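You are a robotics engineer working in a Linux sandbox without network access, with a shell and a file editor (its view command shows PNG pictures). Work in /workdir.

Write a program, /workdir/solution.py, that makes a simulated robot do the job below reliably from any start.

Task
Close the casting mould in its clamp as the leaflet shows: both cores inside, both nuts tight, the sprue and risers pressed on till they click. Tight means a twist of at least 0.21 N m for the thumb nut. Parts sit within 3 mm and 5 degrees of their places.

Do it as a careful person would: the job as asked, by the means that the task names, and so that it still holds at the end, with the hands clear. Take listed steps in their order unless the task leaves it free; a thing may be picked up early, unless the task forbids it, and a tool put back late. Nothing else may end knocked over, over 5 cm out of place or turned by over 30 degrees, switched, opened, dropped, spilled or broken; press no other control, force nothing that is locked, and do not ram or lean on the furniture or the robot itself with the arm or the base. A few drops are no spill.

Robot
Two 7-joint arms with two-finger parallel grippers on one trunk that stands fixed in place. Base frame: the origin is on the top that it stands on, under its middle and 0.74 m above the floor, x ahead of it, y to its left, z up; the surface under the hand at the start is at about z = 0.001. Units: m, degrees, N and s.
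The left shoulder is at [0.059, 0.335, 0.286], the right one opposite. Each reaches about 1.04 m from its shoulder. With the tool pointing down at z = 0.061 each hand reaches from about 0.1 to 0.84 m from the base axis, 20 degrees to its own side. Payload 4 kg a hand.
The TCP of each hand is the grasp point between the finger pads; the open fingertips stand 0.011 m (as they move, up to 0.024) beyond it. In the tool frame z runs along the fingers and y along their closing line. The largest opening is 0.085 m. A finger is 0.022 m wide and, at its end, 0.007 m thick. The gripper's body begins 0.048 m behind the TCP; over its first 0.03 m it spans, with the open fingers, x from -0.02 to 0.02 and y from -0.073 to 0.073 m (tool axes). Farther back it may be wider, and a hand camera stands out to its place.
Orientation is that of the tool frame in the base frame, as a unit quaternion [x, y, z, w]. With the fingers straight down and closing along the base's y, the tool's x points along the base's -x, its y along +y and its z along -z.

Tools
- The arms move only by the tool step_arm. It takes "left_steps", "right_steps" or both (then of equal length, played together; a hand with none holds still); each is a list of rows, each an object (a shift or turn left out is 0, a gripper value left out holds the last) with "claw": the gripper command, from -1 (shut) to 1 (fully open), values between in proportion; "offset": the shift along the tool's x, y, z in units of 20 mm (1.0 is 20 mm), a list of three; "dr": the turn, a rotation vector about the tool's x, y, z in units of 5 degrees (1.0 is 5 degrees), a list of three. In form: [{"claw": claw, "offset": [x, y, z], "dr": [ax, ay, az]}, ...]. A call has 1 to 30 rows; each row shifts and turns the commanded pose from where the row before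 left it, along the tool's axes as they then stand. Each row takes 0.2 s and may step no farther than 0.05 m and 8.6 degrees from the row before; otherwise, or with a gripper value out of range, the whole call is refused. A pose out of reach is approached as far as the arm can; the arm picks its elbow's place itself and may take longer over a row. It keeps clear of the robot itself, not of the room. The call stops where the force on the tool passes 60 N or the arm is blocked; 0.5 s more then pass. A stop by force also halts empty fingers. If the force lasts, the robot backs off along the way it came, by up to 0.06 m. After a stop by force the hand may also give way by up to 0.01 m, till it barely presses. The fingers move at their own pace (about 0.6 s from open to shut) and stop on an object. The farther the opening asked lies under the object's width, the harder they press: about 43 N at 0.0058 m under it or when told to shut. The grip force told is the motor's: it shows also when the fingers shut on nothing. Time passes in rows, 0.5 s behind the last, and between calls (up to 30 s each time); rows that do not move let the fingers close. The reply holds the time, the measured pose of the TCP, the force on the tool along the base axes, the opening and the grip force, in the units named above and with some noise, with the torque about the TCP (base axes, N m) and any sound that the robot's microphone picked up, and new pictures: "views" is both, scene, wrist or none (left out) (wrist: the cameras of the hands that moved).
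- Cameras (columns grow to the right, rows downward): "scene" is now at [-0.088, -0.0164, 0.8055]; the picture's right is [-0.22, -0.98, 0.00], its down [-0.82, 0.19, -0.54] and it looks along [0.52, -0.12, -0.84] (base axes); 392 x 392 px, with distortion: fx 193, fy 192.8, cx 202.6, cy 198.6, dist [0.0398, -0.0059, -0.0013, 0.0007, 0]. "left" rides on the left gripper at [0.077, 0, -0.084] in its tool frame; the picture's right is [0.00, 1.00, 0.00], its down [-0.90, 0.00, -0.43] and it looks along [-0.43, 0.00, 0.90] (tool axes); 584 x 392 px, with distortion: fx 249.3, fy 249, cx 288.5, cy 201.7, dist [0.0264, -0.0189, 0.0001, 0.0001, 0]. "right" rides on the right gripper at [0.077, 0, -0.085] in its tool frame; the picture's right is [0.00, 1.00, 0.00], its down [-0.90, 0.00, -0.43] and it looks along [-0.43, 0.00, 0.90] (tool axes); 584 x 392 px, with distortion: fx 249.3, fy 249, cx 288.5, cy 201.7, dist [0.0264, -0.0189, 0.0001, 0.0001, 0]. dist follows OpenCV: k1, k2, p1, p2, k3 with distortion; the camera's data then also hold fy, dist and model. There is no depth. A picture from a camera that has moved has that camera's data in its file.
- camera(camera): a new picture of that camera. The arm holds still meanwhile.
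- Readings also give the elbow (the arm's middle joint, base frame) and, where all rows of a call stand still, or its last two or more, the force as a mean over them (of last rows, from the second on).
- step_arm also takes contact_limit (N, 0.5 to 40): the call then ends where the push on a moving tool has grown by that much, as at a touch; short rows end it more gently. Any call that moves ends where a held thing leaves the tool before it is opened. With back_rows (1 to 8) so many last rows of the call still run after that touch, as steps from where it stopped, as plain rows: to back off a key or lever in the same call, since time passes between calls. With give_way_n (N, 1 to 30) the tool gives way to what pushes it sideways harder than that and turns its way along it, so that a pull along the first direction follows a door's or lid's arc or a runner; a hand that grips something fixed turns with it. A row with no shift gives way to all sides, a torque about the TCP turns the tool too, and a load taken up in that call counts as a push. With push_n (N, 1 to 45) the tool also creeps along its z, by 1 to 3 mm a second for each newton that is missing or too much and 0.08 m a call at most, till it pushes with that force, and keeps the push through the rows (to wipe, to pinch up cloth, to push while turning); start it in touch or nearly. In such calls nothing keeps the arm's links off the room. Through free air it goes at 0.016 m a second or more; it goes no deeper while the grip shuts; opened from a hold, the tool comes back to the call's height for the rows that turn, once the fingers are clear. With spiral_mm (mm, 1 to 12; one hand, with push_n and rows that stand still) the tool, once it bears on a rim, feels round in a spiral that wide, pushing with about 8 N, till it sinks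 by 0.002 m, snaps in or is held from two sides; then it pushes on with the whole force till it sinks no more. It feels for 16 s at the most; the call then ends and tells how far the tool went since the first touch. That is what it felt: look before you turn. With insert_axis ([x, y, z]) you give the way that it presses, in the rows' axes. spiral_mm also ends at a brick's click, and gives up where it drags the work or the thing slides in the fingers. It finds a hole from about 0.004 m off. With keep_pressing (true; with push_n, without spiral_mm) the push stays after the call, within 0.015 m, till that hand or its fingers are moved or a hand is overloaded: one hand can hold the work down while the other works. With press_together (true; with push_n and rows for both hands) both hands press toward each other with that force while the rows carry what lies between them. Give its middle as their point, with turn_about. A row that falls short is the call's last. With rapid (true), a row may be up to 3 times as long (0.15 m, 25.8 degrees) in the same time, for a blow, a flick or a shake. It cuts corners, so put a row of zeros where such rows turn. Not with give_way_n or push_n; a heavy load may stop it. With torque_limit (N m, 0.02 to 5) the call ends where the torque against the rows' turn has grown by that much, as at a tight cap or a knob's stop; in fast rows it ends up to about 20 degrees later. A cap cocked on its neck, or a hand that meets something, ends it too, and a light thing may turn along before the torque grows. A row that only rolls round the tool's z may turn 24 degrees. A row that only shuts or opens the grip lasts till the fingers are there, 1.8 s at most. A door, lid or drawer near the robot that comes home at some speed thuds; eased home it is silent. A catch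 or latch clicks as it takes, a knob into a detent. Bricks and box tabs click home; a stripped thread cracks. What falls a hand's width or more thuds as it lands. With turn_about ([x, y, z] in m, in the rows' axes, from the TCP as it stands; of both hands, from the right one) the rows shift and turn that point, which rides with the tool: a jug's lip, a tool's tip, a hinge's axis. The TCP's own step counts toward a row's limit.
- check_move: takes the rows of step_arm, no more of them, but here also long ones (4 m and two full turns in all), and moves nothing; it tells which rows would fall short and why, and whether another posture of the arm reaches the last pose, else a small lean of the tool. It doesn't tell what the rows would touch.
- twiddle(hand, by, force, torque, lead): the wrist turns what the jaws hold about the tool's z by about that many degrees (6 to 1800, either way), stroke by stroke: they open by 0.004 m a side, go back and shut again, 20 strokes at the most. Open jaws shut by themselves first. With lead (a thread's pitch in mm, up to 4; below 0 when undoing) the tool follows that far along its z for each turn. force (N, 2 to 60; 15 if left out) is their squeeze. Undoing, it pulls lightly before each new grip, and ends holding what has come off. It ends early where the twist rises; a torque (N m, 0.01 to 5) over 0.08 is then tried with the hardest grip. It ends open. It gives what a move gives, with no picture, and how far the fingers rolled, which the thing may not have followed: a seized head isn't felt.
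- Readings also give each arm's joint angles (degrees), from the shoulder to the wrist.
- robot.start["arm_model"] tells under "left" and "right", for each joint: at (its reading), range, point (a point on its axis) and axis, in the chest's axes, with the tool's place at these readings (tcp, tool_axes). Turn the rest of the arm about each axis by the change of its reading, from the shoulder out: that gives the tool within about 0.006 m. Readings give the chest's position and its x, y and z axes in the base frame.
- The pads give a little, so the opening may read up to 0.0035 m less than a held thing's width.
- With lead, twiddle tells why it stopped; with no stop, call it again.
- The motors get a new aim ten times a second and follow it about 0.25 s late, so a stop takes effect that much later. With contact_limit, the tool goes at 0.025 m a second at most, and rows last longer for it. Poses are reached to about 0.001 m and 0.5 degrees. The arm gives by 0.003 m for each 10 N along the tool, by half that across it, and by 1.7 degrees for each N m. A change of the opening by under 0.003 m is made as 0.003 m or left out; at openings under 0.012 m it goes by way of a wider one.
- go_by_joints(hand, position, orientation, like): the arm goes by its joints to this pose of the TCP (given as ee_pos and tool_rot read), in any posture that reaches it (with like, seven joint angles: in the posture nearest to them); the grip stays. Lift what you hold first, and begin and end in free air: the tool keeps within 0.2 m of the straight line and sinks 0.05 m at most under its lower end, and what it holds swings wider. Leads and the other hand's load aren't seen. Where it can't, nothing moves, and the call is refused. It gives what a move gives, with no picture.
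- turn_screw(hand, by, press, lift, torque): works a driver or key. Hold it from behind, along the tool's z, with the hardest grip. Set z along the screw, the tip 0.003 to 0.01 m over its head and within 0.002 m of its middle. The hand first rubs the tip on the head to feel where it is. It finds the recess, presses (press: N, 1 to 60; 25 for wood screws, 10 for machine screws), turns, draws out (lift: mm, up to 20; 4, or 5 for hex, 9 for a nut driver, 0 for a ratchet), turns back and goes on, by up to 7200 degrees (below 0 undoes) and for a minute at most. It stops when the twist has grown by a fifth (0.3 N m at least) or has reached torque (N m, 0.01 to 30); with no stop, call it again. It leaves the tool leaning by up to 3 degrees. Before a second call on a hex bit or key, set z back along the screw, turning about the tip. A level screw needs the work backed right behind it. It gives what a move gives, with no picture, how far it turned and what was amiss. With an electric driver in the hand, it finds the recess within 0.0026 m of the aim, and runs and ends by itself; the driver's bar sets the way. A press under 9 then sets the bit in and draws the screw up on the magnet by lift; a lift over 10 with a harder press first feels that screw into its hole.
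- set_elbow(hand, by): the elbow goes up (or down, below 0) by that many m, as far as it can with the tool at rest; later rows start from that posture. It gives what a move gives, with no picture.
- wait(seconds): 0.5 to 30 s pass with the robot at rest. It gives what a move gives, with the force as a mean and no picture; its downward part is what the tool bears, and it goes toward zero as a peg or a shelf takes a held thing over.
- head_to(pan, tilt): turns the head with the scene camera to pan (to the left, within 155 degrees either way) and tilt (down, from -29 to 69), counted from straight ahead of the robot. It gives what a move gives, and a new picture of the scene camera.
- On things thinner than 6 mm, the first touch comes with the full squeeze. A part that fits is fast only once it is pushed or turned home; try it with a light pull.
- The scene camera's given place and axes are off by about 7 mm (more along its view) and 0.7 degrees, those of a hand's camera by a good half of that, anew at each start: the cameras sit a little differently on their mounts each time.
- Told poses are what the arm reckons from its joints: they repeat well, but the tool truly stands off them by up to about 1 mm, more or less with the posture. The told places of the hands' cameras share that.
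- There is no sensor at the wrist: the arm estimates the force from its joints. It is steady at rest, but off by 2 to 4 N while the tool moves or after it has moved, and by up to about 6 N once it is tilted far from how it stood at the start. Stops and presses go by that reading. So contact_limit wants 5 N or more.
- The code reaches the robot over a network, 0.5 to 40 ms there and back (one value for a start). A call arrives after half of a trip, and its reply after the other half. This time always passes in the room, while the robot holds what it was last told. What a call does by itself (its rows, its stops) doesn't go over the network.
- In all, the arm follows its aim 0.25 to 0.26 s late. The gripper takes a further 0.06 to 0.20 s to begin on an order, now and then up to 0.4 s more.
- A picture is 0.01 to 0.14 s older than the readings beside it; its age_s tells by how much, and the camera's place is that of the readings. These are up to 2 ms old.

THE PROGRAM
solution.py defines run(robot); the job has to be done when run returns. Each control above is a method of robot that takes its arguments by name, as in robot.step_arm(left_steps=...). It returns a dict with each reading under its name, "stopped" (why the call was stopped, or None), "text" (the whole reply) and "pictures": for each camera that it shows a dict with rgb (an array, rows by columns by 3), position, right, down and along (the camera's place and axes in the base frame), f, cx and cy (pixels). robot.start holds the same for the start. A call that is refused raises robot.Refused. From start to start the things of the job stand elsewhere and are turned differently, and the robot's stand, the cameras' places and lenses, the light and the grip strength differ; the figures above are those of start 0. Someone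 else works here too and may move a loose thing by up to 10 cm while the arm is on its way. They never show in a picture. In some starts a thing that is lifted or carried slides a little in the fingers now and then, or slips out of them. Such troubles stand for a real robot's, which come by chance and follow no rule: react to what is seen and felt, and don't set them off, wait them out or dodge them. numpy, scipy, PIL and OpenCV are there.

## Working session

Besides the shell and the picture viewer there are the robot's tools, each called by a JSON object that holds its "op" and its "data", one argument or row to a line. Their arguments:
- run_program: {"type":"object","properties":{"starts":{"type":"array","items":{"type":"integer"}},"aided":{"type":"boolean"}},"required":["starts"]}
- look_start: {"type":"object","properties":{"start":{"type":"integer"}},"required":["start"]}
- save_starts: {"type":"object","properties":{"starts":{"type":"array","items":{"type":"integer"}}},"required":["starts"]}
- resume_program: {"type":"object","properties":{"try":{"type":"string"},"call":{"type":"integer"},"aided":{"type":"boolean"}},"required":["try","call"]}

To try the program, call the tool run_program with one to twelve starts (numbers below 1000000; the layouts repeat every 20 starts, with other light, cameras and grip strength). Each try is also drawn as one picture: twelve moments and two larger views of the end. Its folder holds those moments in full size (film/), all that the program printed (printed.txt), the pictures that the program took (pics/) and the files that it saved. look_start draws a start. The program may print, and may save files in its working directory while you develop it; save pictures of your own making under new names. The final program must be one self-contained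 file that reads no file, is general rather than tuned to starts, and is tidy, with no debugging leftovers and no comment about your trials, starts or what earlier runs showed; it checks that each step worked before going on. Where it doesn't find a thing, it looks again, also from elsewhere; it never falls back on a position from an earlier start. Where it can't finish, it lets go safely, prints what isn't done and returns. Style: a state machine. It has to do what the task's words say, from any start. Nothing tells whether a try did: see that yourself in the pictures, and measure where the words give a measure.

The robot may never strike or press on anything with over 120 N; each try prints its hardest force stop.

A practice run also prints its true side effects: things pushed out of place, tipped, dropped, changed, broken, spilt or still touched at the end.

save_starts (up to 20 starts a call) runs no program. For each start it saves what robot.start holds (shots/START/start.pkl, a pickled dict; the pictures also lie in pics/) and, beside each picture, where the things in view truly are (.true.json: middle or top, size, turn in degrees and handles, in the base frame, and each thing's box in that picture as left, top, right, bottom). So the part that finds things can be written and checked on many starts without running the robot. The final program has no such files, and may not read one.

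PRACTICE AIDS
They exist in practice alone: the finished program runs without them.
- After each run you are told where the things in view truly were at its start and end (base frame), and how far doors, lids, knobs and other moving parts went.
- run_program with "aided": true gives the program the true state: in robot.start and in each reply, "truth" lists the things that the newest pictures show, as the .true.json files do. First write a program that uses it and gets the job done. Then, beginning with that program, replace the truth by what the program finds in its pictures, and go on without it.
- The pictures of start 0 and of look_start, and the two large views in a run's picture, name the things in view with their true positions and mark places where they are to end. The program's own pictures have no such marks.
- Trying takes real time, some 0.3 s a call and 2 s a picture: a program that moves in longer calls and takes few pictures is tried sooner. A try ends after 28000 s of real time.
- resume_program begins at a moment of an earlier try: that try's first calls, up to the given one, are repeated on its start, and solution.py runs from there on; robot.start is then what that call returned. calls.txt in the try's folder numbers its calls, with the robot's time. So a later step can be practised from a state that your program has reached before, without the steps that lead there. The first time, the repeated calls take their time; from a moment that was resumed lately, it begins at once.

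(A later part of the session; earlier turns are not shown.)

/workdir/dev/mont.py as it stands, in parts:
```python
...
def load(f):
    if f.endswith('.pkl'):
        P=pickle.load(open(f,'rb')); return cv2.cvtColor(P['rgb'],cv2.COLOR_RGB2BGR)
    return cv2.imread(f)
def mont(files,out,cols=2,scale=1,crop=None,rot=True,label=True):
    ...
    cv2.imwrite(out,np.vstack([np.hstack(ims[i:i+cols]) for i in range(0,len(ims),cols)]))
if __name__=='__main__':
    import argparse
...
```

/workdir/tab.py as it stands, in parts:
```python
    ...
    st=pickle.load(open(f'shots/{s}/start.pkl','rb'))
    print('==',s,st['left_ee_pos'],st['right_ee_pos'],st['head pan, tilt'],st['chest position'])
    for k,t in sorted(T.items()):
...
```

View /workdir/a.png

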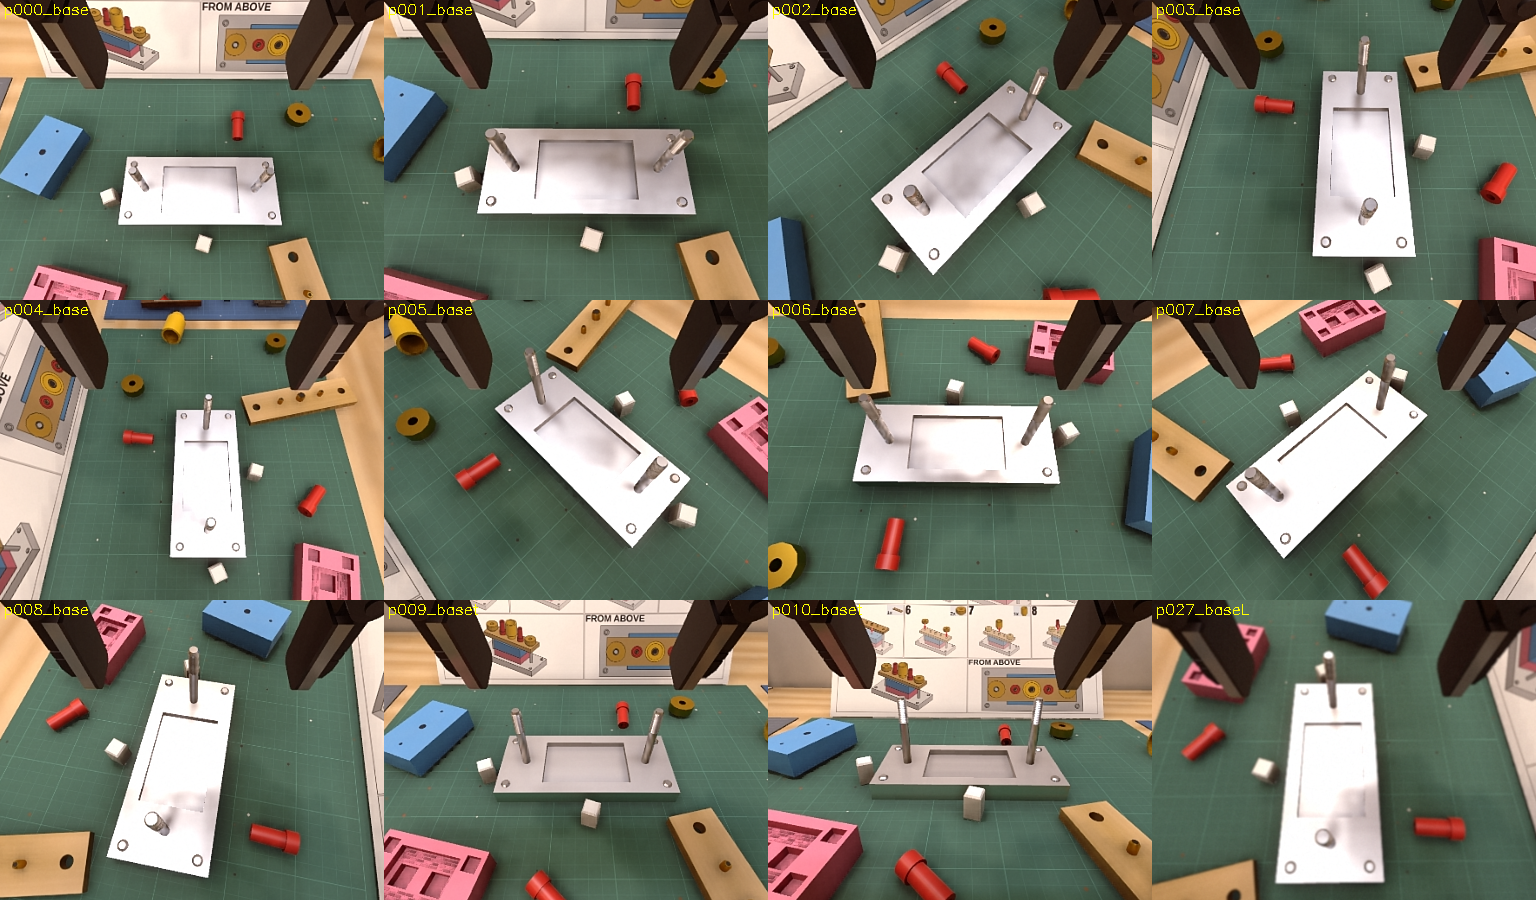

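View /workdir/b.png

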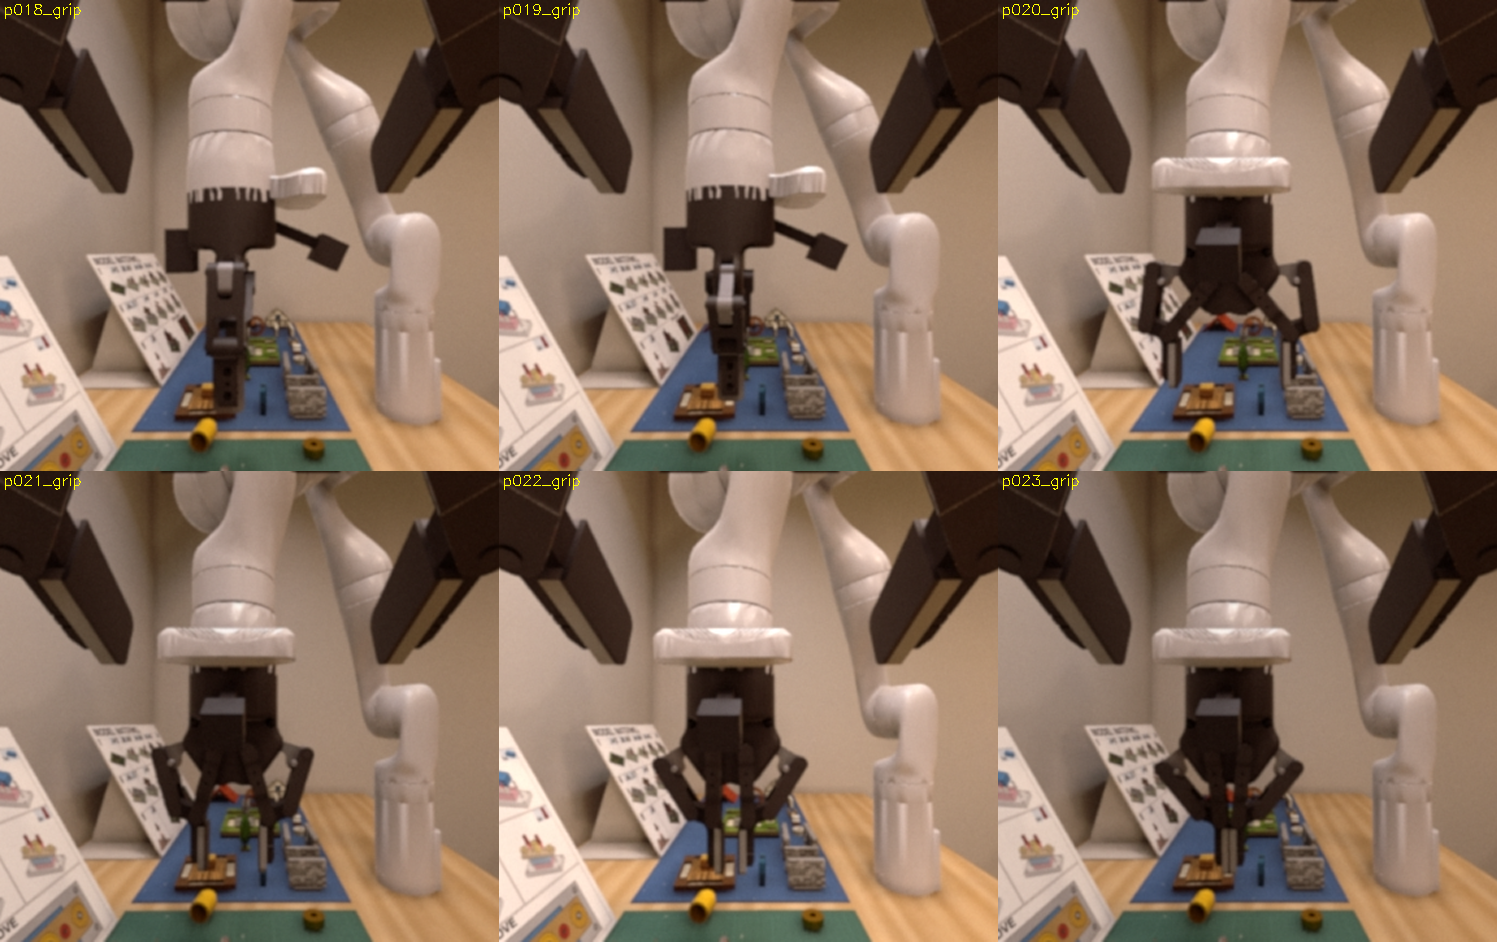

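```bash
cd /workdir; cat > dev/ba.py <<'E'
import pickle,glob,numpy as np,cv2,sys
from scipy.spatial.transform import Rotation as Rot
from scipy.optimize import least_squares
from scipy.sparse import lil_matrix
np.set_printoptions(precision=3,suppress=True,linewidth=170)
def K(P): return np.array([[P['f'],0,P['cx']],[0,P['fy'],P['cy']],[0,0,1.]])
def pose(P):
    R=np.array([P['right'],P['down'],P['along']]).T
    u,_,v=np.linalg.svd(R); return np.array(P['position']),u@v
def und(P,uv): return cv2.undistortPoints(np.array(uv,float).reshape(-1,1,2),K(P),np.array(P['dist'])).reshape(-1,2)
def cor(P,d):
    c,R=pose(P); return c+R@d[:3],R@Rot.from_rotvec(d[3:6]).as_matrix()
def tri(cs,ds):
    A=np.zeros((3,3));b=np.zeros(3)
    for c,d in zip(cs,ds):
        d=d/np.linalg.norm(d);M=np.eye(3)-np.outer(d,d);A+=M;b+=M@c
    return np.linalg.solve(A,b)
def tracks(Ps):
    sift=cv2.SIFT_create(contrastThreshold=0.012,enable_precise_upscale=True)
    F=[]
    for P in Ps:
        g=cv2.cvtColor(P['rgb'],cv2.COLOR_RGB2GRAY)
        m=np.full(g.shape,255,np.uint8); m[240:,:210]=0; m[240:,370:]=0; m[375:]=0
        k,d=sift.detectAndCompute(g,m); k2=[i for i in range(len(k)) if k[i].size<8]
        F.append((und(P,[k[i].pt for i in k2]),d[k2]))
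    par={}
    def find(a):
        while par.setdefault(a,a)!=a:a=par[a]
        return a
    bf=cv2.BFMatcher()
    for i in range(len(Ps)):
        for j in range(i):
            ci,Ri=pose(Ps[i]);cj,Rj=pose(Ps[j])
            for m,n in bf.knnMatch(F[i][1],F[j][1],k=2):
                if m.distance<0.75*n.distance:
                    a=Ri@np.r_[F[i][0][m.queryIdx],1];b=Rj@np.r_[F[j][0][m.trainIdx],1]
                    X=tri([ci,cj],[a,b])
                    e=np.linalg.norm(np.cross(X-ci,a/np.linalg.norm(a)))
                    if e<0.005 and -0.03<X[2]<0.3 and (X-ci)@a>0.05 and np.linalg.norm(X-ci)<0.5: par[find((i,m.queryIdx))]=find((j,m.trainIdx))
    G={}
    for a in list(par): G.setdefault(find(a),[]).append(a)
    return [[(i,F[i][0][k]) for i,k in g] for g in G.values() if len(g)>=3 and len({i for i,_ in g})==len(g)]
def ba(Ps,sig=(0.0005,0.001)):
    T=tracks(Ps); n=len(Ps)
    X0=np.array([tri([pose(Ps[i])[0] for i,_ in t],[pose(Ps[i])[1]@np.r_[x,1] for i,x in t]) for t in T])
    I=np.array([i for t in T for i,_ in t]);J=np.array([j for j,t in enumerate(T) for _ in t]);U=np.array([x for t in T for _,x in t])
    def cams(x): return [cor(P,x[:6]+x[6+6*i:12+6*i]) for i,P in enumerate(Ps)]
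    def res(x):
        C=cams(x);c=np.array([a for a,_ in C]);R=np.array([a for _,a in C]);X=x[6+6*n:].reshape(-1,3)
        Y=np.einsum('nij,ni->nj',R[I],X[J]-c[I])
        return np.r_[((Y[:,:2]/Y[:,2:]-U)*250/0.3).ravel(),(x[6:6+6*n].reshape(-1,6)/np.repeat(sig,3)).ravel(),x[:6]/np.repeat([0.004,0.007],3)]
    x=np.r_[np.zeros(6+6*n),X0.ravel()]
    S=lil_matrix((2*len(I)+6*n+6,len(x)),dtype=int)
    for k in range(len(I)):
        S[2*k:2*k+2,:6]=1;S[2*k:2*k+2,6+6*I[k]:12+6*I[k]]=1;S[2*k:2*k+2,6+6*n+3*J[k]:9+6*n+3*J[k]]=1
    for k in range(6*n):S[2*len(I)+k,6+k]=1
    for k in range(6):S[2*len(I)+6*n+k,k]=1
    from scipy.optimize._numdiff import approx_derivative,group_columns
    from scipy.sparse.linalg import spsolve
    from scipy.sparse import diags
    g=group_columns(S)
    for it in range(30):
        r=res(x);Jm=approx_derivative(res,x,sparsity=(S,g),method='2-point',abs_step=1e-7)
        e=np.linalg.norm(r[:2*len(I)].reshape(-1,2),axis=1);c=max(1.5,10-it)
        w=np.r_[np.repeat(1/(1+(e/c)**2),2),np.ones(6*n+6)]
        H=Jm.T@diags(w)@Jm; x=x-spsolve((H+diags(np.full(len(x),10.))).tocsc(),Jm.T@(w*r))
    print(len(T),'tracks; med px',np.median(e)*0.3,'handeye mm',x[:3]*1e3,'deg',np.degrees(x[3:6]))
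    C=cams(x)
    for i in range(n):
        d=x[6+6*i:12+6*i];R=C[i][1]
        print(i,(I==i).sum(),R@d[:3]*1e3,np.degrees(R@d[3:]))
    X=x[6+6*n:].reshape(-1,3); m=(abs(X[:,2]-0.002)<0.004); print('mat z',np.percentile(X[m,2],[10,25,50,75,90])*1e3)
    return x[:6],C
if __name__=='__main__':
    for nm,pat in (('right','runs/004_start0/p0[01]*_base*.pkl'),('left','runs/004_start0/p*_baseL.pkl')):
        fs=sorted(glob.glob(pat))
        if nm=='right': fs+=sorted(glob.glob('runs/003_start0/p*.pkl'))
        Ps=[pickle.load(open(f,'rb')) for f in fs]
        d,C=ba(Ps); pickle.dump((fs,d,C),open(f'dev/ba_{nm}.pkl','wb'))
        print('mount',np.mean([P['tcp'][1].T@(pose(P)[0]-P['tcp'][0]) for P in Ps],0)*1e3,np.degrees(Rot.from_matrix([P['tcp'][1].T@pose(P)[1] for P in Ps]).mean().as_euler('xyz')))
E
time python3 dev/ba.py
```

```text
281 tracks; med px 0.14706405638838527 handeye mm [ 1.173 -1.134  1.438] deg [ 0.054 -0.17  -0.208]
0 69 [-0.137  0.041  0.303] [0.057 0.022 0.01 ]
1 39 [-0.027  0.157 -0.115] [ 0.039 -0.015 -0.03 ]
2 22 [ 0.106 -0.027 -0.395] [-0.011 -0.022 -0.006]
3 24 [0.079 0.362 0.118] [-0.039  0.029  0.033]
4 63 [-0.022 -0.055 -0.183] [ 0.021 -0.029 -0.007]
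5 28 [-0.023 -0.031  0.073] [0.011 0.007 0.007]
6 20 [0.231 0.183 0.109] [ 0.023 -0.024 -0.001]
7 37 [-0.129  0.008  0.045] [ 0.004  0.014 -0.022]
8 33 [-0.202 -0.193  0.143] [ 0.009  0.002 -0.009]
9 80 [-0.107  0.194  0.188] [0.001 0.013 0.024]
10 81 [-0.076  0.295  0.135] [-0.019  0.    -0.005]
11 114 [ 0.26  -0.346 -0.141] [-0.02   0.011 -0.025]
12 130 [-0.399 -0.195 -0.015] [-0.072  0.03  -0.014]
13 128 [0.182 0.492 0.281] [0.071 0.006 0.076]
14 83 [0.112 0.178 0.442] [-0.022 -0.037 -0.004]
15 96 [-0.194 -0.09   0.07 ] [-0.026 -0.    -0.015]
16 41 [-0.189  0.322  0.284] [ 0.039 -0.008 -0.018]
17 8 [-0.042 -0.725  0.058] [-0.024 -0.004 -0.024]
18 2 [-0.049 -0.433 -0.245] [-0.023  0.004  0.011]
19 5 [ 0.762 -0.117 -0.412] [ 0.01  -0.029  0.004]
20 7 [ 0.068  0.232 -0.233] [0.003 0.019 0.026]
21 5 [-0.037  0.051 -0.239] [ 0.005  0.016 -0.019]
22 4 [-0.049 -0.303  0.127] [-0.01  -0.006 -0.01 ]
23 11 [-0.123  0.001 -0.396] [-0.023  0.015 -0.024]
mat z [1.08  2.08  2.617 3.511 5.25 ]
mount [ 76.73    0.102 -84.622] [-25.477   0.029  89.952]
102 tracks; med px 0.2230542421974057 handeye mm [-0.634  4.245  2.024] deg [ 0.079 -0.022 -0.015]
0 44 [ 0.093 -0.148  0.045] [-0.002 -0.002  0.063]
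1 50 [-0.042 -0.14   0.232] [-0.002  0.004  0.067]
2 48 [-0.183  0.131 -0.13 ] [-0.002 -0.017 -0.011]
3 39 [0.081 0.096 0.312] [ 0.015  0.043 -0.043]
4 65 [0.011 0.158 0.017] [ 0.015 -0.004 -0.01 ]
5 27 [ 0.04  -0.268 -0.004] [-0.02  -0.029 -0.06 ]
6 15 [-0.185  0.185 -0.283] [ 0.001 -0.025 -0.029]
7 42 [ 0.225 -0.09  -0.144] [ 0.007  0.03  -0.004]
8 45 [-0.039  0.076 -0.045] [-0.005 -0.01   0.025]
mat z [1.946 3.647 5.128 5.903 5.962]
mount [ 76.707  -0.127 -85.409] [-25.5     0.016  89.939]
real	0m5.267s
user	0m5.480s
sys	0m0.461s
```

```bash
cd /workdir; python3 - <<'E'
import sys; sys.path.insert(0,'dev')
from mont import *
def c(f,x0,y0,x1,y1,s): return cv2.resize(load(f)[y0:y1,x0:x1],None,fx=s,fy=s,interpolation=cv2.INTER_CUBIC)
R='runs/003_start0/';Q='runs/004_start0/'
ims=[c(R+'p006_lower.pkl',210,160,370,280,3.2),c(R+'p012_core.pkl',260,205,324,253,8),c(R+'p011_bar.pkl',240,160,345,290,3),
c(Q+'p010_baset.pkl',200,130,260,245,3.4),c(R+'p005_base.pkl',165,150,245,215,6),c(R+'p009_nut.pkl',345,200,410,260,1) if 0 else c(R+'p009_nut.pkl',340,200,410,260,1)]
ims[5]=c(R+'p009_nut.pkl',345,205,415,262,1)
ims[5]=c(R+'p009_nut.pkl',345,205,415,262,1) if 0 else c(R+'p009_nut.pkl',345,205,415,262,1)
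ims[5]=c(R+'p009_nut.pkl',345-0,190,425,262,1)
ims[5]=c(R+'p009_nut.pkl',345,200,415,262,1)
ims[5]=c(R+'p009_nut.pkl',345,200,415,262,1)
ims[5]=c(R+'p009_nut.pkl',345,200,415,262,1)
ims[5]=c(R+'p009_nut.pkl',345,200,415,262,1)
ims[5]=c(R+'p009_nut.pkl',345,200,415,262,1)
ims[5]=c(R+'p009_nut.pkl',345,200,415,262,1)
ims[5]=c(R+'p009_nut.pkl',345,200,415,262,1)
ims[5]=c(R+'p009_nut.pkl',345,200,415,262,1)
ims[5]=c(R+'p009_nut.pkl',345,200,415,262,1)
ims[5]=c(R+'p009_nut.pkl',345,200,415,262,1)
ims[5]=c(R+'p009_nut.pkl',345,200,415,262,1)
ims[5]=c(R+'p009_nut.pkl',345,200,415,262,1)
ims[5]=c(R+'p009_nut.pkl',345,200,415,262,1)
ims[5]=c(R+'p009_nut.pkl',345,200,415,262,1)
ims[5]=c(R+'p009_nut.pkl',345,200,415,262,1)
ims[5]=c(R+'p009_nut.pkl',345,200,415,262,1)
ims[5]=c(R+'p009_nut.pkl',345,200,415,262,1)
ims[5]=c(R+'p009_nut.pkl',345,200,415,262,1)
ims[5]=c(R+'p009_nut.pkl',345,200,415,262,1)
ims[5]=c(R+'p009_nut.pkl',345,200,415,262,1)
ims[5]=c(R+'p009_nut.pkl',345,200,415,262,1)
ims[5]=c(R+'p009_nut.pkl',345,200,415,262,1)
ims[5]=c(R+'p009_nut.pkl',345,200,415,262,1)
ims[5]=c(R+'p009_nut.pkl',345,200,415,262,1)
ims[5]=c(R+'p009_nut.pkl',345,200,415,262,1)
ims[5]=c(R+'p009_nut.pkl',345,200,415,262,1)
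ims[5]=c(R+'p009_nut.pkl',345,200,415,262,1)
ims[5]=c(R+'p009_nut.pkl',345,200,415,262,1)
ims[5]=c(R+'p009_nut.pkl',345,200,415,262,1)
ims[5]=c(R+'p009_nut.pkl',345,200,415,262,1)
ims[5]=c(R+'p009_nut.pkl',345,200,415,262,1)
ims[5]=c(R+'p009_nut.pkl',345,200,415,262,1)
ims[5]=c(R+'p009_nut.pkl',345,200,415,262,1)
ims[5]=c(R+'p009_nut.pkl',245,195,325,262,5.5)
mont(ims,'a.png',3)
E
```

```text
(no output)
```

View /workdir/a.png

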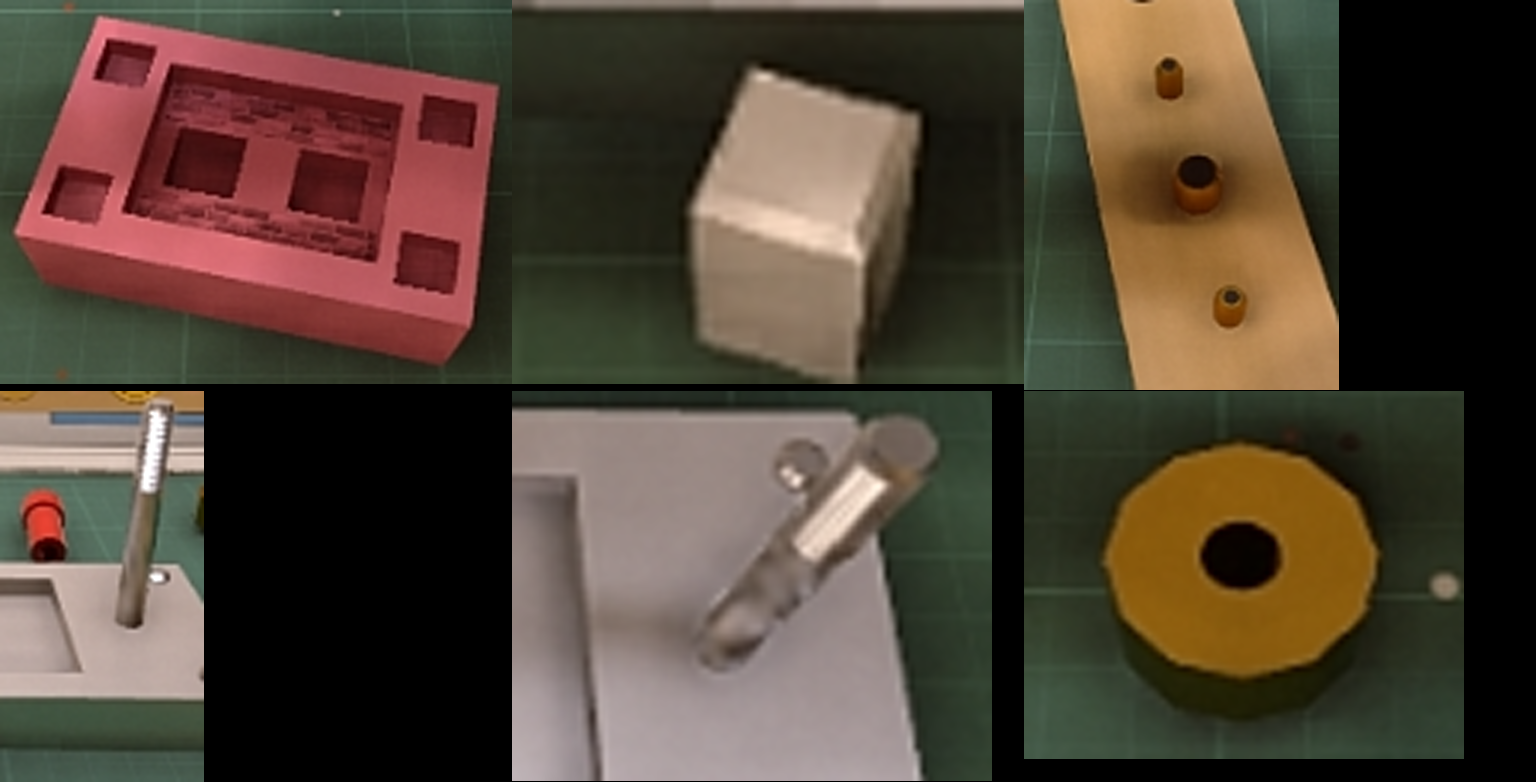

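```bash
cd /workdir; cat > dev/s10_geom.py <<'E'
import cv2
import numpy as np
from scipy.spatial.transform import Rotation

MM = 0.001
UP = np.array([0.0, 0.0, 1.0])


# ---------------------------------------------------------------- geometry

def frame(position=(0, 0, 0), yaw=0.0, pitch=0.0, roll=0.0):
    """A rigid transform: a shift, then turns in degrees about z, y and x."""
    out = np.eye(4)
    out[:3, :3] = Rotation.from_euler("ZYX", [yaw, pitch, roll], degrees=True).as_matrix()
    out[:3, 3] = position
    return out


def nudge(x):
    """The transform for a shift (m) and a rotation vector (degrees)."""
    out = np.eye(4)
    out[:3, :3] = cv2.Rodrigues(np.radians(np.asarray(x[3:6], float)))[0]
    out[:3, 3] = x[:3]
    return out


def inv(pose):
    out = np.eye(4)
    out[:3, :3] = pose[:3, :3].T
    out[:3, 3] = -pose[:3, :3].T @ pose[:3, 3]
    return out


def apply(pose, points):
    return np.asarray(points, float) @ pose[:3, :3].T + pose[:3, 3]


def shifted(pose, shift):
    """The pose moved along the base axes."""
    out = pose.copy()
    out[:3, 3] += shift
    return out


def unit(v):
    return v / np.maximum(np.linalg.norm(v, axis=-1, keepdims=True), 1e-12)


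def turn_between(a, b):
    """Rotation vector in degrees, in a's axes, that turns pose a into pose b."""
    return Rotation.from_matrix(a[:3, :3].T @ b[:3, :3]).as_rotvec(degrees=True)


def heading(pose, axis=0):
    return float(np.degrees(np.arctan2(pose[1, axis], pose[0, axis])))


def lean(pose):
    """Angle in degrees between the pose's z and the vertical."""
    return float(np.degrees(np.arccos(np.clip(pose[2, 2], -1, 1))))


def wrap(angle, period=360.0):
    return (angle + period / 2) % period - period / 2


def rectangle(length, width, x=0.0, y=0.0):
    return np.array([[1, 1], [-1, 1], [-1, -1], [1, -1]]) * [length / 2, width / 2] + [x, y]


def circle(diameter, x=0.0, y=0.0, sides=24):
    a = np.arange(sides) * 2 * np.pi / sides
    return np.c_[np.cos(a), np.sin(a)] * diameter / 2 + [x, y]


class Shape:
    """A part as convex solids and sampled edges. It is built in mm and kept in m."""

    def __init__(self, spacing=2.0):
        self.spacing = spacing
        self.samples = np.zeros((0, 13))  # point, tangent, both face normals, outline only
        self.solids = []
        self.corners = np.zeros((0, 3))

    def _edge(self, a, b, normal_a, normal_b, outline_only=False):
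        length = np.linalg.norm(b - a)
        margin = min(0.8 / length, 0.25) if length > 2 * self.spacing else 0.0
        count = max(1, int(length / self.spacing + 0.37))
        along = margin + (1 - 2 * margin) * (np.arange(count) + 0.5) / count
        rest = np.r_[unit(b - a), normal_a, normal_b, outline_only]
        rows = np.c_[(a + along[:, None] * (b - a)) * MM, np.tile(rest, (count, 1))]
        self.samples = np.vstack([self.samples, rows])

    def solid(self, outline, z0, z1, top=None, edges="foot side top"):
        """A prism over the outline, or a frustum if the top outline differs."""
        low = np.c_[outline, np.full(len(outline), z0)]
        high = np.c_[outline if top is None else top, np.full(len(outline), z1)]
        normals = unit(np.cross(np.roll(low, -1, 0) - low, high - low))
        for i, normal in enumerate(normals):
            j = (i + 1) % len(low)
            if "foot" in edges:
                self._edge(low[i], low[j], normal, -UP)
            if "top" in edges:
                self._edge(high[i], high[j], normal, UP)
            if "side" in edges:
                self._edge(low[i], high[i], normal, normals[i - 1], len(low) > 4)
        offsets = np.r_[(normals * low).sum(1), z1, -z0] * MM
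        self.solids.append((np.vstack([normals, UP, -UP]), offsets))
        self.corners = np.vstack([self.corners, low * MM, high * MM])
        return self

    def rim(self, outline, z, facing=1):
        """The edge of an opening or a mark in a level face."""
        points = np.c_[outline, np.full(len(outline), z)]
        for a, b in zip(points, np.roll(points, -1, 0)):
            self._edge(a, b, facing * UP, facing * UP)
        return self

    def hides(self, points, eye, margin=-0.2 * MM):
        """Which points the shape covers when seen from the eye (all in its own frame)."""
        hidden = np.zeros(len(points), bool)
        for normals, offsets in self.solids:
            start = points @ normals.T - offsets - margin
            end = eye @ normals.T - offsets - margin
            cross = start / np.where(np.abs(start - end) < 1e-12, 1e-12, start - end)
            enter = np.where(start > end, cross, 0).max(1).clip(0)
            leave = np.where(start > end, 1, cross).min(1).clip(None, 1)
            hidden |= enter < leave
        return hidden

    def seen_from(self, eye):
        """Indices of the edge samples that show from the eye."""
        points = self.samples[:, :3]
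        sight = unit(eye - points)
        front_a = (self.samples[:, 6:9] * sight).sum(1) > 0
        front_b = (self.samples[:, 9:12] * sight).sum(1) > 0
        shown = np.where(self.samples[:, 12] > 0, front_a != front_b, front_a | front_b)
        index = np.flatnonzero(shown)
        return index[~self.hides(points[index], eye)]
E
cat > dev/s30_view.py <<'E'


# ---------------------------------------------------------------- pictures and edge fitting

def fingertip(opening):
    """How far the fingertips stand beyond the TCP."""
    return float(np.sqrt(0.05715 ** 2 - (opening / 2 - 0.0049) ** 2) - 0.0327)


def finger_shape(opening):
    """Both fingers with their links, in the tool frame."""
    shape = Shape()
    half, tip = opening / 2 / MM, fingertip(opening) / MM
    for side in (1, -1):
        shape.solid(rectangle(22, 16, 0, side * (half + 8)), tip - 38, tip,
                    top=rectangle(22, 7.5, 0, side * (half + 3.75)), edges="")
        shape.solid(rectangle(40, 62, 0, side * 41), -70, tip - 36,
                    top=rectangle(36, 29, 0, side * (half + 15.5)), edges="")
    return shape


class View:
    """A picture with its camera; a hand's view also knows the tool's pose and the fingers."""

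    def __init__(self, picture, tool=None, opening=None):
        self.rgb = np.asarray(picture["rgb"])
        self.smooth = cv2.GaussianBlur(self.rgb.astype(np.float32), (0, 0), 0.7)
        self.focal = np.array([picture["f"], picture.get("fy", picture["f"])])
        self.centre = np.array([picture["cx"], picture["cy"]])
        self.dist = np.array(picture.get("dist", np.zeros(5)), float)
        u, _, v = np.linalg.svd(np.c_[picture["right"], picture["down"], picture["along"]])
        self.told = np.eye(4)
        self.told[:3, :3], self.told[:3, 3] = u @ v, picture["position"]
        self.camera = self.told
        self.tool = tool
        self.covers = [] if tool is None else [(finger_shape(opening), tool)]

    @property
    def eye(self):
        return self.camera[:3, 3]

    def pixels(self, local):
        """Pixels of points given in the camera's frame."""
        x, y = (local[..., :2] / np.maximum(local[..., 2:], 1e-3)).clip(-2, 2).T
        k1, k2, p1, p2, k3 = self.dist
        r2 = x * x + y * y
        radial = 1 + r2 * (k1 + r2 * (k2 + r2 * k3))
        bent = np.array([x * radial + 2 * p1 * x * y + p2 * (r2 + 2 * x * x),
                         y * radial + p1 * (r2 + 2 * y * y) + 2 * p2 * x * y]).T
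        return bent * self.focal + self.centre

    def project(self, points):
        return self.pixels(apply(inv(self.camera), points))

    def on_level(self, pixels, z):
        """Where the rays through the pixels meet the level z."""
        matrix = np.array([[self.focal[0], 0, self.centre[0]], [0, self.focal[1], self.centre[1]], [0, 0, 1]])
        flat = cv2.undistortPoints(np.array(pixels, float).reshape(-1, 1, 2), matrix, self.dist)[:, 0]
        rays = np.c_[flat, np.ones(len(flat))] @ self.camera[:3, :3].T
        return self.eye + rays * ((z - self.eye[2]) / np.minimum(rays[:, 2], -0.05))[:, None]

    def inside(self, pixels, border=3):
        size = np.array(self.rgb.shape[1::-1])
        return ((pixels >= border) & (pixels <= size - 1 - border)).all(-1)

    def shows(self, points, covers=()):
        """Which points lie in the picture and behind neither the fingers nor the covers."""
        local = apply(inv(self.camera), points)
        shown = self.inside(self.pixels(local)) & (local[:, 2] > 0.02)
        for shape, pose in [*self.covers, *covers]:
            back = inv(pose)
            shown &= ~shape.hides(apply(back, points), apply(back, self.eye), 0.8 * MM)
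        return shown

    def colours(self, pixels, image=None):
        """The picture sampled at an array (rows, columns, 2) of pixels."""
        return cv2.remap(self.smooth if image is None else image, pixels.astype(np.float32), None,
                         cv2.INTER_LINEAR, borderMode=cv2.BORDER_REPLICATE)

    def edges_near(self, pixels, normals, reach):
        """For each pixel, the offset along its normal of the likeliest edge, and its strength."""
        offsets = np.arange(-reach - 1.5, reach + 1.6, 0.5)
        lines = pixels[:, None] + offsets[:, None] * normals[:, None]
        sideways = (normals[:, ::-1] * [1, -1])[:, None]
        profile = sum(self.colours(lines + k * sideways) for k in (-1, 0, 1)) / 3
        slope = np.linalg.norm(profile[:, 2:] - profile[:, :-2], axis=2)
        before, here, after = slope[:, :-2], slope[:, 1:-1], slope[:, 2:]
        peaks = np.where((here >= before) & (here > after), here, 0)
        best = np.argmax(np.sqrt(peaks) * np.exp(-0.5 * (offsets[2:-2] / reach) ** 2), axis=1)
        a, b, c = (part[np.arange(len(best)), best] for part in (before, here, after))
        fine = 0.25 * (a - c) / np.minimum(a - 2 * b + c, -1e-6)
        return offsets[2:-2][best] + fine.clip(-0.25, 0.25), peaks[np.arange(len(best)), best]


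class Sighting:
    """The edges that one view shows of one shape near an assumed pose."""

    def __init__(self, view, shape, pose, camera, covers, reach):
        local = inv(camera) @ pose
        index = shape.seen_from(inv(local)[:3, 3])
        index = index[view.shows(apply(view.camera @ local, shape.samples[index, :3]), covers)]
        points, tangents = shape.samples[index, :3], shape.samples[index, 3:6]
        pixels = view.pixels(apply(local, points))
        along = view.pixels(apply(local, points + tangents * MM)) - pixels
        self.view, self.index = view, index
        self.normals = unit(along[:, ::-1] * [1, -1])
        self.found, self.weights = pixels, np.zeros(len(index))
        if len(index):
            offsets, strength = view.edges_near(pixels, self.normals, reach)
            self.found = pixels + offsets[:, None] * self.normals
            self.weights = np.clip((strength - 2) / 10, 0, 1)

    def misses(self, shape, pose, camera):
        pixels = self.view.pixels(apply(inv(camera) @ pose, shape.samples[self.index, :3]))
        return ((pixels - self.found) * self.normals).sum(1)


def fit(model, spread, reaches=(5, 3, 2, 1.5), covers=()):
    """Adjust parameters, from zero, until the model's edges lie on the pictured ones.

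    model(x) lists (view, shape, pose, camera); spread is how far each parameter may be off.
    Returns the parameters and the share of the expected edges that were met.
    """
    spread = np.array(spread, float)
    x, support = np.zeros(len(spread)), 0.0
    for reach in reaches:
        sightings = [Sighting(*item, covers, reach) for item in model(x * spread)]
        weights = np.concatenate([s.weights for s in sightings])
        if len(weights) < 8:
            return x * spread, 0.0

        def misses(at):
            return np.concatenate([s.misses(*item[1:]) for s, item in zip(sightings, model(at * spread))])

        miss = misses(x)
        slopes = np.array([(misses(x + step) - miss) / 1e-3 for step in np.eye(len(x)) * 1e-3]).T
        for scale in np.array([0.8, 0.5, 0.3, 0.3]) * reach:
            trust = weights / (1 + (miss / scale) ** 2) ** 2
            step = -np.linalg.solve(slopes.T * trust @ slopes + np.eye(len(x)), slopes.T @ (trust * miss) + x)
            x, miss = x + step, miss + slopes @ step
        support = float(np.mean(np.minimum(2 * weights, 1) * (np.abs(miss) < 1)))
    return x * spread, support
E
cat > dev/meas.py <<'E'
import pickle,sys
exec(open('dev/s10_geom.py').read()+open('dev/s30_view.py').read())
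from mont import mont
np.set_printoptions(precision=2,suppress=True,linewidth=170)
def T(c,R):
    o=np.eye(4);o[:3,:3]=R;o[:3,3]=c;return o
fs,d,C=pickle.load(open('dev/ba_right.pkl','rb'))
V=[]
for f,(c,R) in zip(fs,C):
    P=pickle.load(open(f,'rb'));v=View(P,T(*P['tcp']),0.085);v.camera=T(c,R);V.append(v)
def draw(v,shape,pose,s=4,pad=8,camera=None,covers=(),size=None):
    S=Sighting(v,shape,pose,v.camera if camera is None else camera,covers,2)
    px=v.pixels(apply(inv(v.camera if camera is None else camera)@pose,shape.samples[S.index,:3]))
    if len(px)==0: return np.zeros((50,50,3),np.uint8)
    x0,y0=np.maximum(px.min(0)-pad,0).astype(int);x1,y1=(px.max(0)+pad).astype(int)
    im=v.rgb[y0:y1,x0:x1,::-1]
    if size: s=size/max(im.shape[:2])
    im=cv2.resize(im,None,fx=s,fy=s,interpolation=cv2.INTER_CUBIC)
    for p in px: cv2.circle(im,tuple(np.round(((p-[x0,y0]+.5)*s-.5)*16).astype(int)),16,(255,255,0),-1,cv2.LINE_AA,4)
    return im
def measure(name,make,p0,pose0,views,sp=None,show=2,pspread=(.002,.002,.001,2,2,3),reaches=(5,3,2,2,1.5)):
    keys=list(p0); 
    for rep in range(2):
        base=make(**p0); n=len(base.samples); cache={}
        # linearised shape so that the sample count stays fixed
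        D=[]
        for k in keys:
            for e in (1e-3,-1e-3):
                s=make(**{**p0,k:p0[k]+e})
                if len(s.samples)==n: D.append((s.samples-base.samples)/e);break
        D=np.array(D)
        import copy
        def model(x):
            s=copy.copy(base); s.samples=base.samples.copy(); s.samples[:,:3]+=np.tensordot(x[6:],D,1)[:,:3]
            pose=pose0@nudge(x[:6]); return [(v,s,pose,v.camera) for v in views]
        x,sup=fit(model,list(pspread)+[1.0]*len(keys),reaches)
        pose0=pose0@nudge(x[:6]); p0={k:p0[k]+dx for k,dx in zip(keys,x[6:])}
    print(name,'sup %.2f'%sup,pose0[:3,3]*1e3,'yaw %.1f lean %.1f'%(heading(pose0),lean(pose0)),{k:round(float(v),2) for k,v in p0.items()})
    sh=make(**p0)
    vs=sorted(views,key=lambda v:np.linalg.norm(v.eye-pose0[:3,3])+(0 if v.shows(pose0[None,:3,3])[0] else 9))
    return pose0,[draw(v,sh,pose0,size=380) for v in vs[:show]]
if __name__=='__main__':
    ims=[]
    def base(L,W,H,pl,pw,sx,sd,sh,bx,by,bd):
        s=Shape().solid(rectangle(L,W),0,H,edges='top').rim(rectangle(pl,pw),H)
        for a in (1,-1):
            s.solid(circle(sd,a*sx),H,sh,edges='side top')
            for b in (1,-1): s.rim(circle(bd,a*bx,b*by,12),H+1)
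        return s
    ims+=measure('base',base,dict(L=160,W=70,H=14,pl=82,pw=52,sx=57,sd=8,sh=85,bx=72,by=27,bd=7),frame([.35,0,.002],90),V[:11],pspread=(.004,.004,1e-5,.3,.3,3),show=4,reaches=(8,6,4,3,2,1.5))[1]
    def lower(L,W,H,cl,cw,kx,ky,kd,sx,sd,sz):
        s=Shape().solid(rectangle(L,W),0,H).rim(rectangle(cl,cw),H)
        for a in (1,-1):
            s.rim(rectangle(sd,sd,a*sx),sz)
            for b in (1,-1): s.rim(rectangle(kd,kd,a*kx,b*ky),H)
        return s
    ims+=measure('lower',lower,dict(L=80,W=50,H=24,cl=46,cw=34,kx=32,ky=16,kd=11,sx=12,sd=14,sz=18),frame([.232,.109,.002],-102),V,pspread=(.002,.002,1e-5,.3,.3,3))[1]
    def upper(L,W,H,z0,vx,vd,sd):
        s=Shape().solid(rectangle(L,W),z0,H).rim(circle(sd),H)
        for a in (1,-1): s.rim(circle(vd,a*vx,sides=8),H)
        return s
    ims+=measure('upper',upper,dict(L=80,W=50,H=28,z0=4,vx=28,vd=4,sd=8),frame([.375,.165,.002],159),V,pspread=(.002,.002,1e-5,.3,.3,3))[1]
    def bar(L,W,H,hx,hd,vx,vd,sd,sh,vh):
        s=Shape().solid(rectangle(L,W),0,H).solid(circle(sd),H,sh)
        for a in (1,-1): s.rim(circle(hd,a*hx),H).solid(circle(vd,a*vx,sides=12),H,vh)
        return s
    ims+=measure('bar',bar,dict(L=144,W=40,H=8,hx=57,hd=10,vx=28,vd=6,sd=10,sh=17,vh=17),frame([.216,-.109,.002],13),V,pspread=(.002,.002,1e-5,.3,.3,3))[1]
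    def nut(D,H,d): return Shape().solid(circle(D,sides=12),0,H).rim(circle(d),H)
    ims+=measure('nut',nut,dict(D=29,H=16,d=8),frame([.433,-.127,.002],-89),V,pspread=(.002,.002,1e-5,.3,.3,10))[1]
    def core(W,H,c): return Shape(1.5).solid(rectangle(W,W),1,H-c).solid(rectangle(W,W),H-c,H,top=rectangle(W-2*c,W-2*c),edges='top')
    ims+=measure('core',core,dict(W=13,H=23,c=1),frame([.284,-.008,.002],-108),V,pspread=(.002,.002,1e-5,.3,.3,10),reaches=(3,2,1.5))[1][:1]
    def riser(D,d,h,H): return Shape(1.5).solid(circle(D),0,h).solid(circle(d),h,H,edges='side top')
    ims+=measure('riser',riser,dict(D=16,d=13,h=10,H=34),frame([.419,-.052,.009],176,94)@frame([0,0,-.017]),V,reaches=(4,3,2,1.5))[1][:1]
    def sprue(D,d,h,H): return Shape(1.5).solid(circle(d),0,h,edges='side foot').solid(circle(D),h,H)
    ims+=measure('sprue',sprue,dict(D=29,d=20,h=10,H=40),frame([.383,-.233,.017],77,90)@frame([0,0,-.02]),V,reaches=(4,3,2,1.5))[1]
    mont(ims,'a.png',4)
E
time python3 dev/meas.py
```

```text
base sup 0.56 [344.97  -4.81   2.  ] yaw 89.8 lean 0.0 {'L': 164.46, 'W': 65.13, 'H': 16.16, 'pl': 80.97, 'pw': 58.46, 'sx': 57.02, 'sd': 8.38, 'sh': 82.67, 'bx': 73.62, 'by': 29.58, 'bd': 0.56}
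lower sup 0.67 [232.53 109.24   2.  ] yaw -102.5 lean 0.4 {'L': 80.0, 'W': 50.08, 'H': 24.61, 'cl': 45.72, 'cw': 33.84, 'kx': 31.43, 'ky': 14.99, 'kd': 10.21, 'sx': 12.0, 'sd': 14.0, 'sz': 18.0}
upper sup 0.86 [374.98 165.15   2.  ] yaw 158.6 lean 0.1 {'L': 80.13, 'W': 50.47, 'H': 28.93, 'z0': 5.11, 'vx': 26.99, 'vd': 3.12, 'sd': 6.6}
bar sup 0.75 [ 216.33 -108.35    2.01] yaw 12.9 lean 0.4 {'L': 143.77, 'W': 39.67, 'H': 9.89, 'hx': 58.09, 'hd': 9.48, 'vx': 27.15, 'vd': 5.86, 'sd': 8.74, 'sh': 18.03, 'vh': 16.76}
nut sup 0.82 [ 433.32 -127.47    2.  ] yaw -89.7 lean 0.2 {'D': 28.95, 'H': 16.15, 'd': 8.07}
core sup 0.75 [284.33  -7.84   2.  ] yaw -108.5 lean 0.6 {'W': 12.95, 'H': 21.92, 'c': -0.06}
riser sup 0.95 [435.74 -53.46  11.34] yaw -14.2 lean 94.7 {'D': 15.68, 'd': 12.38, 'h': 8.84, 'H': 34.12}
sprue sup 0.81 [ 377.9  -252.45   16.84] yaw -18.3 lean 90.3 {'D': 28.92, 'd': 19.98, 'h': 9.96, 'H': 40.18}
real	0m3.750s
user	0m4.717s
sys	0m0.183s
```

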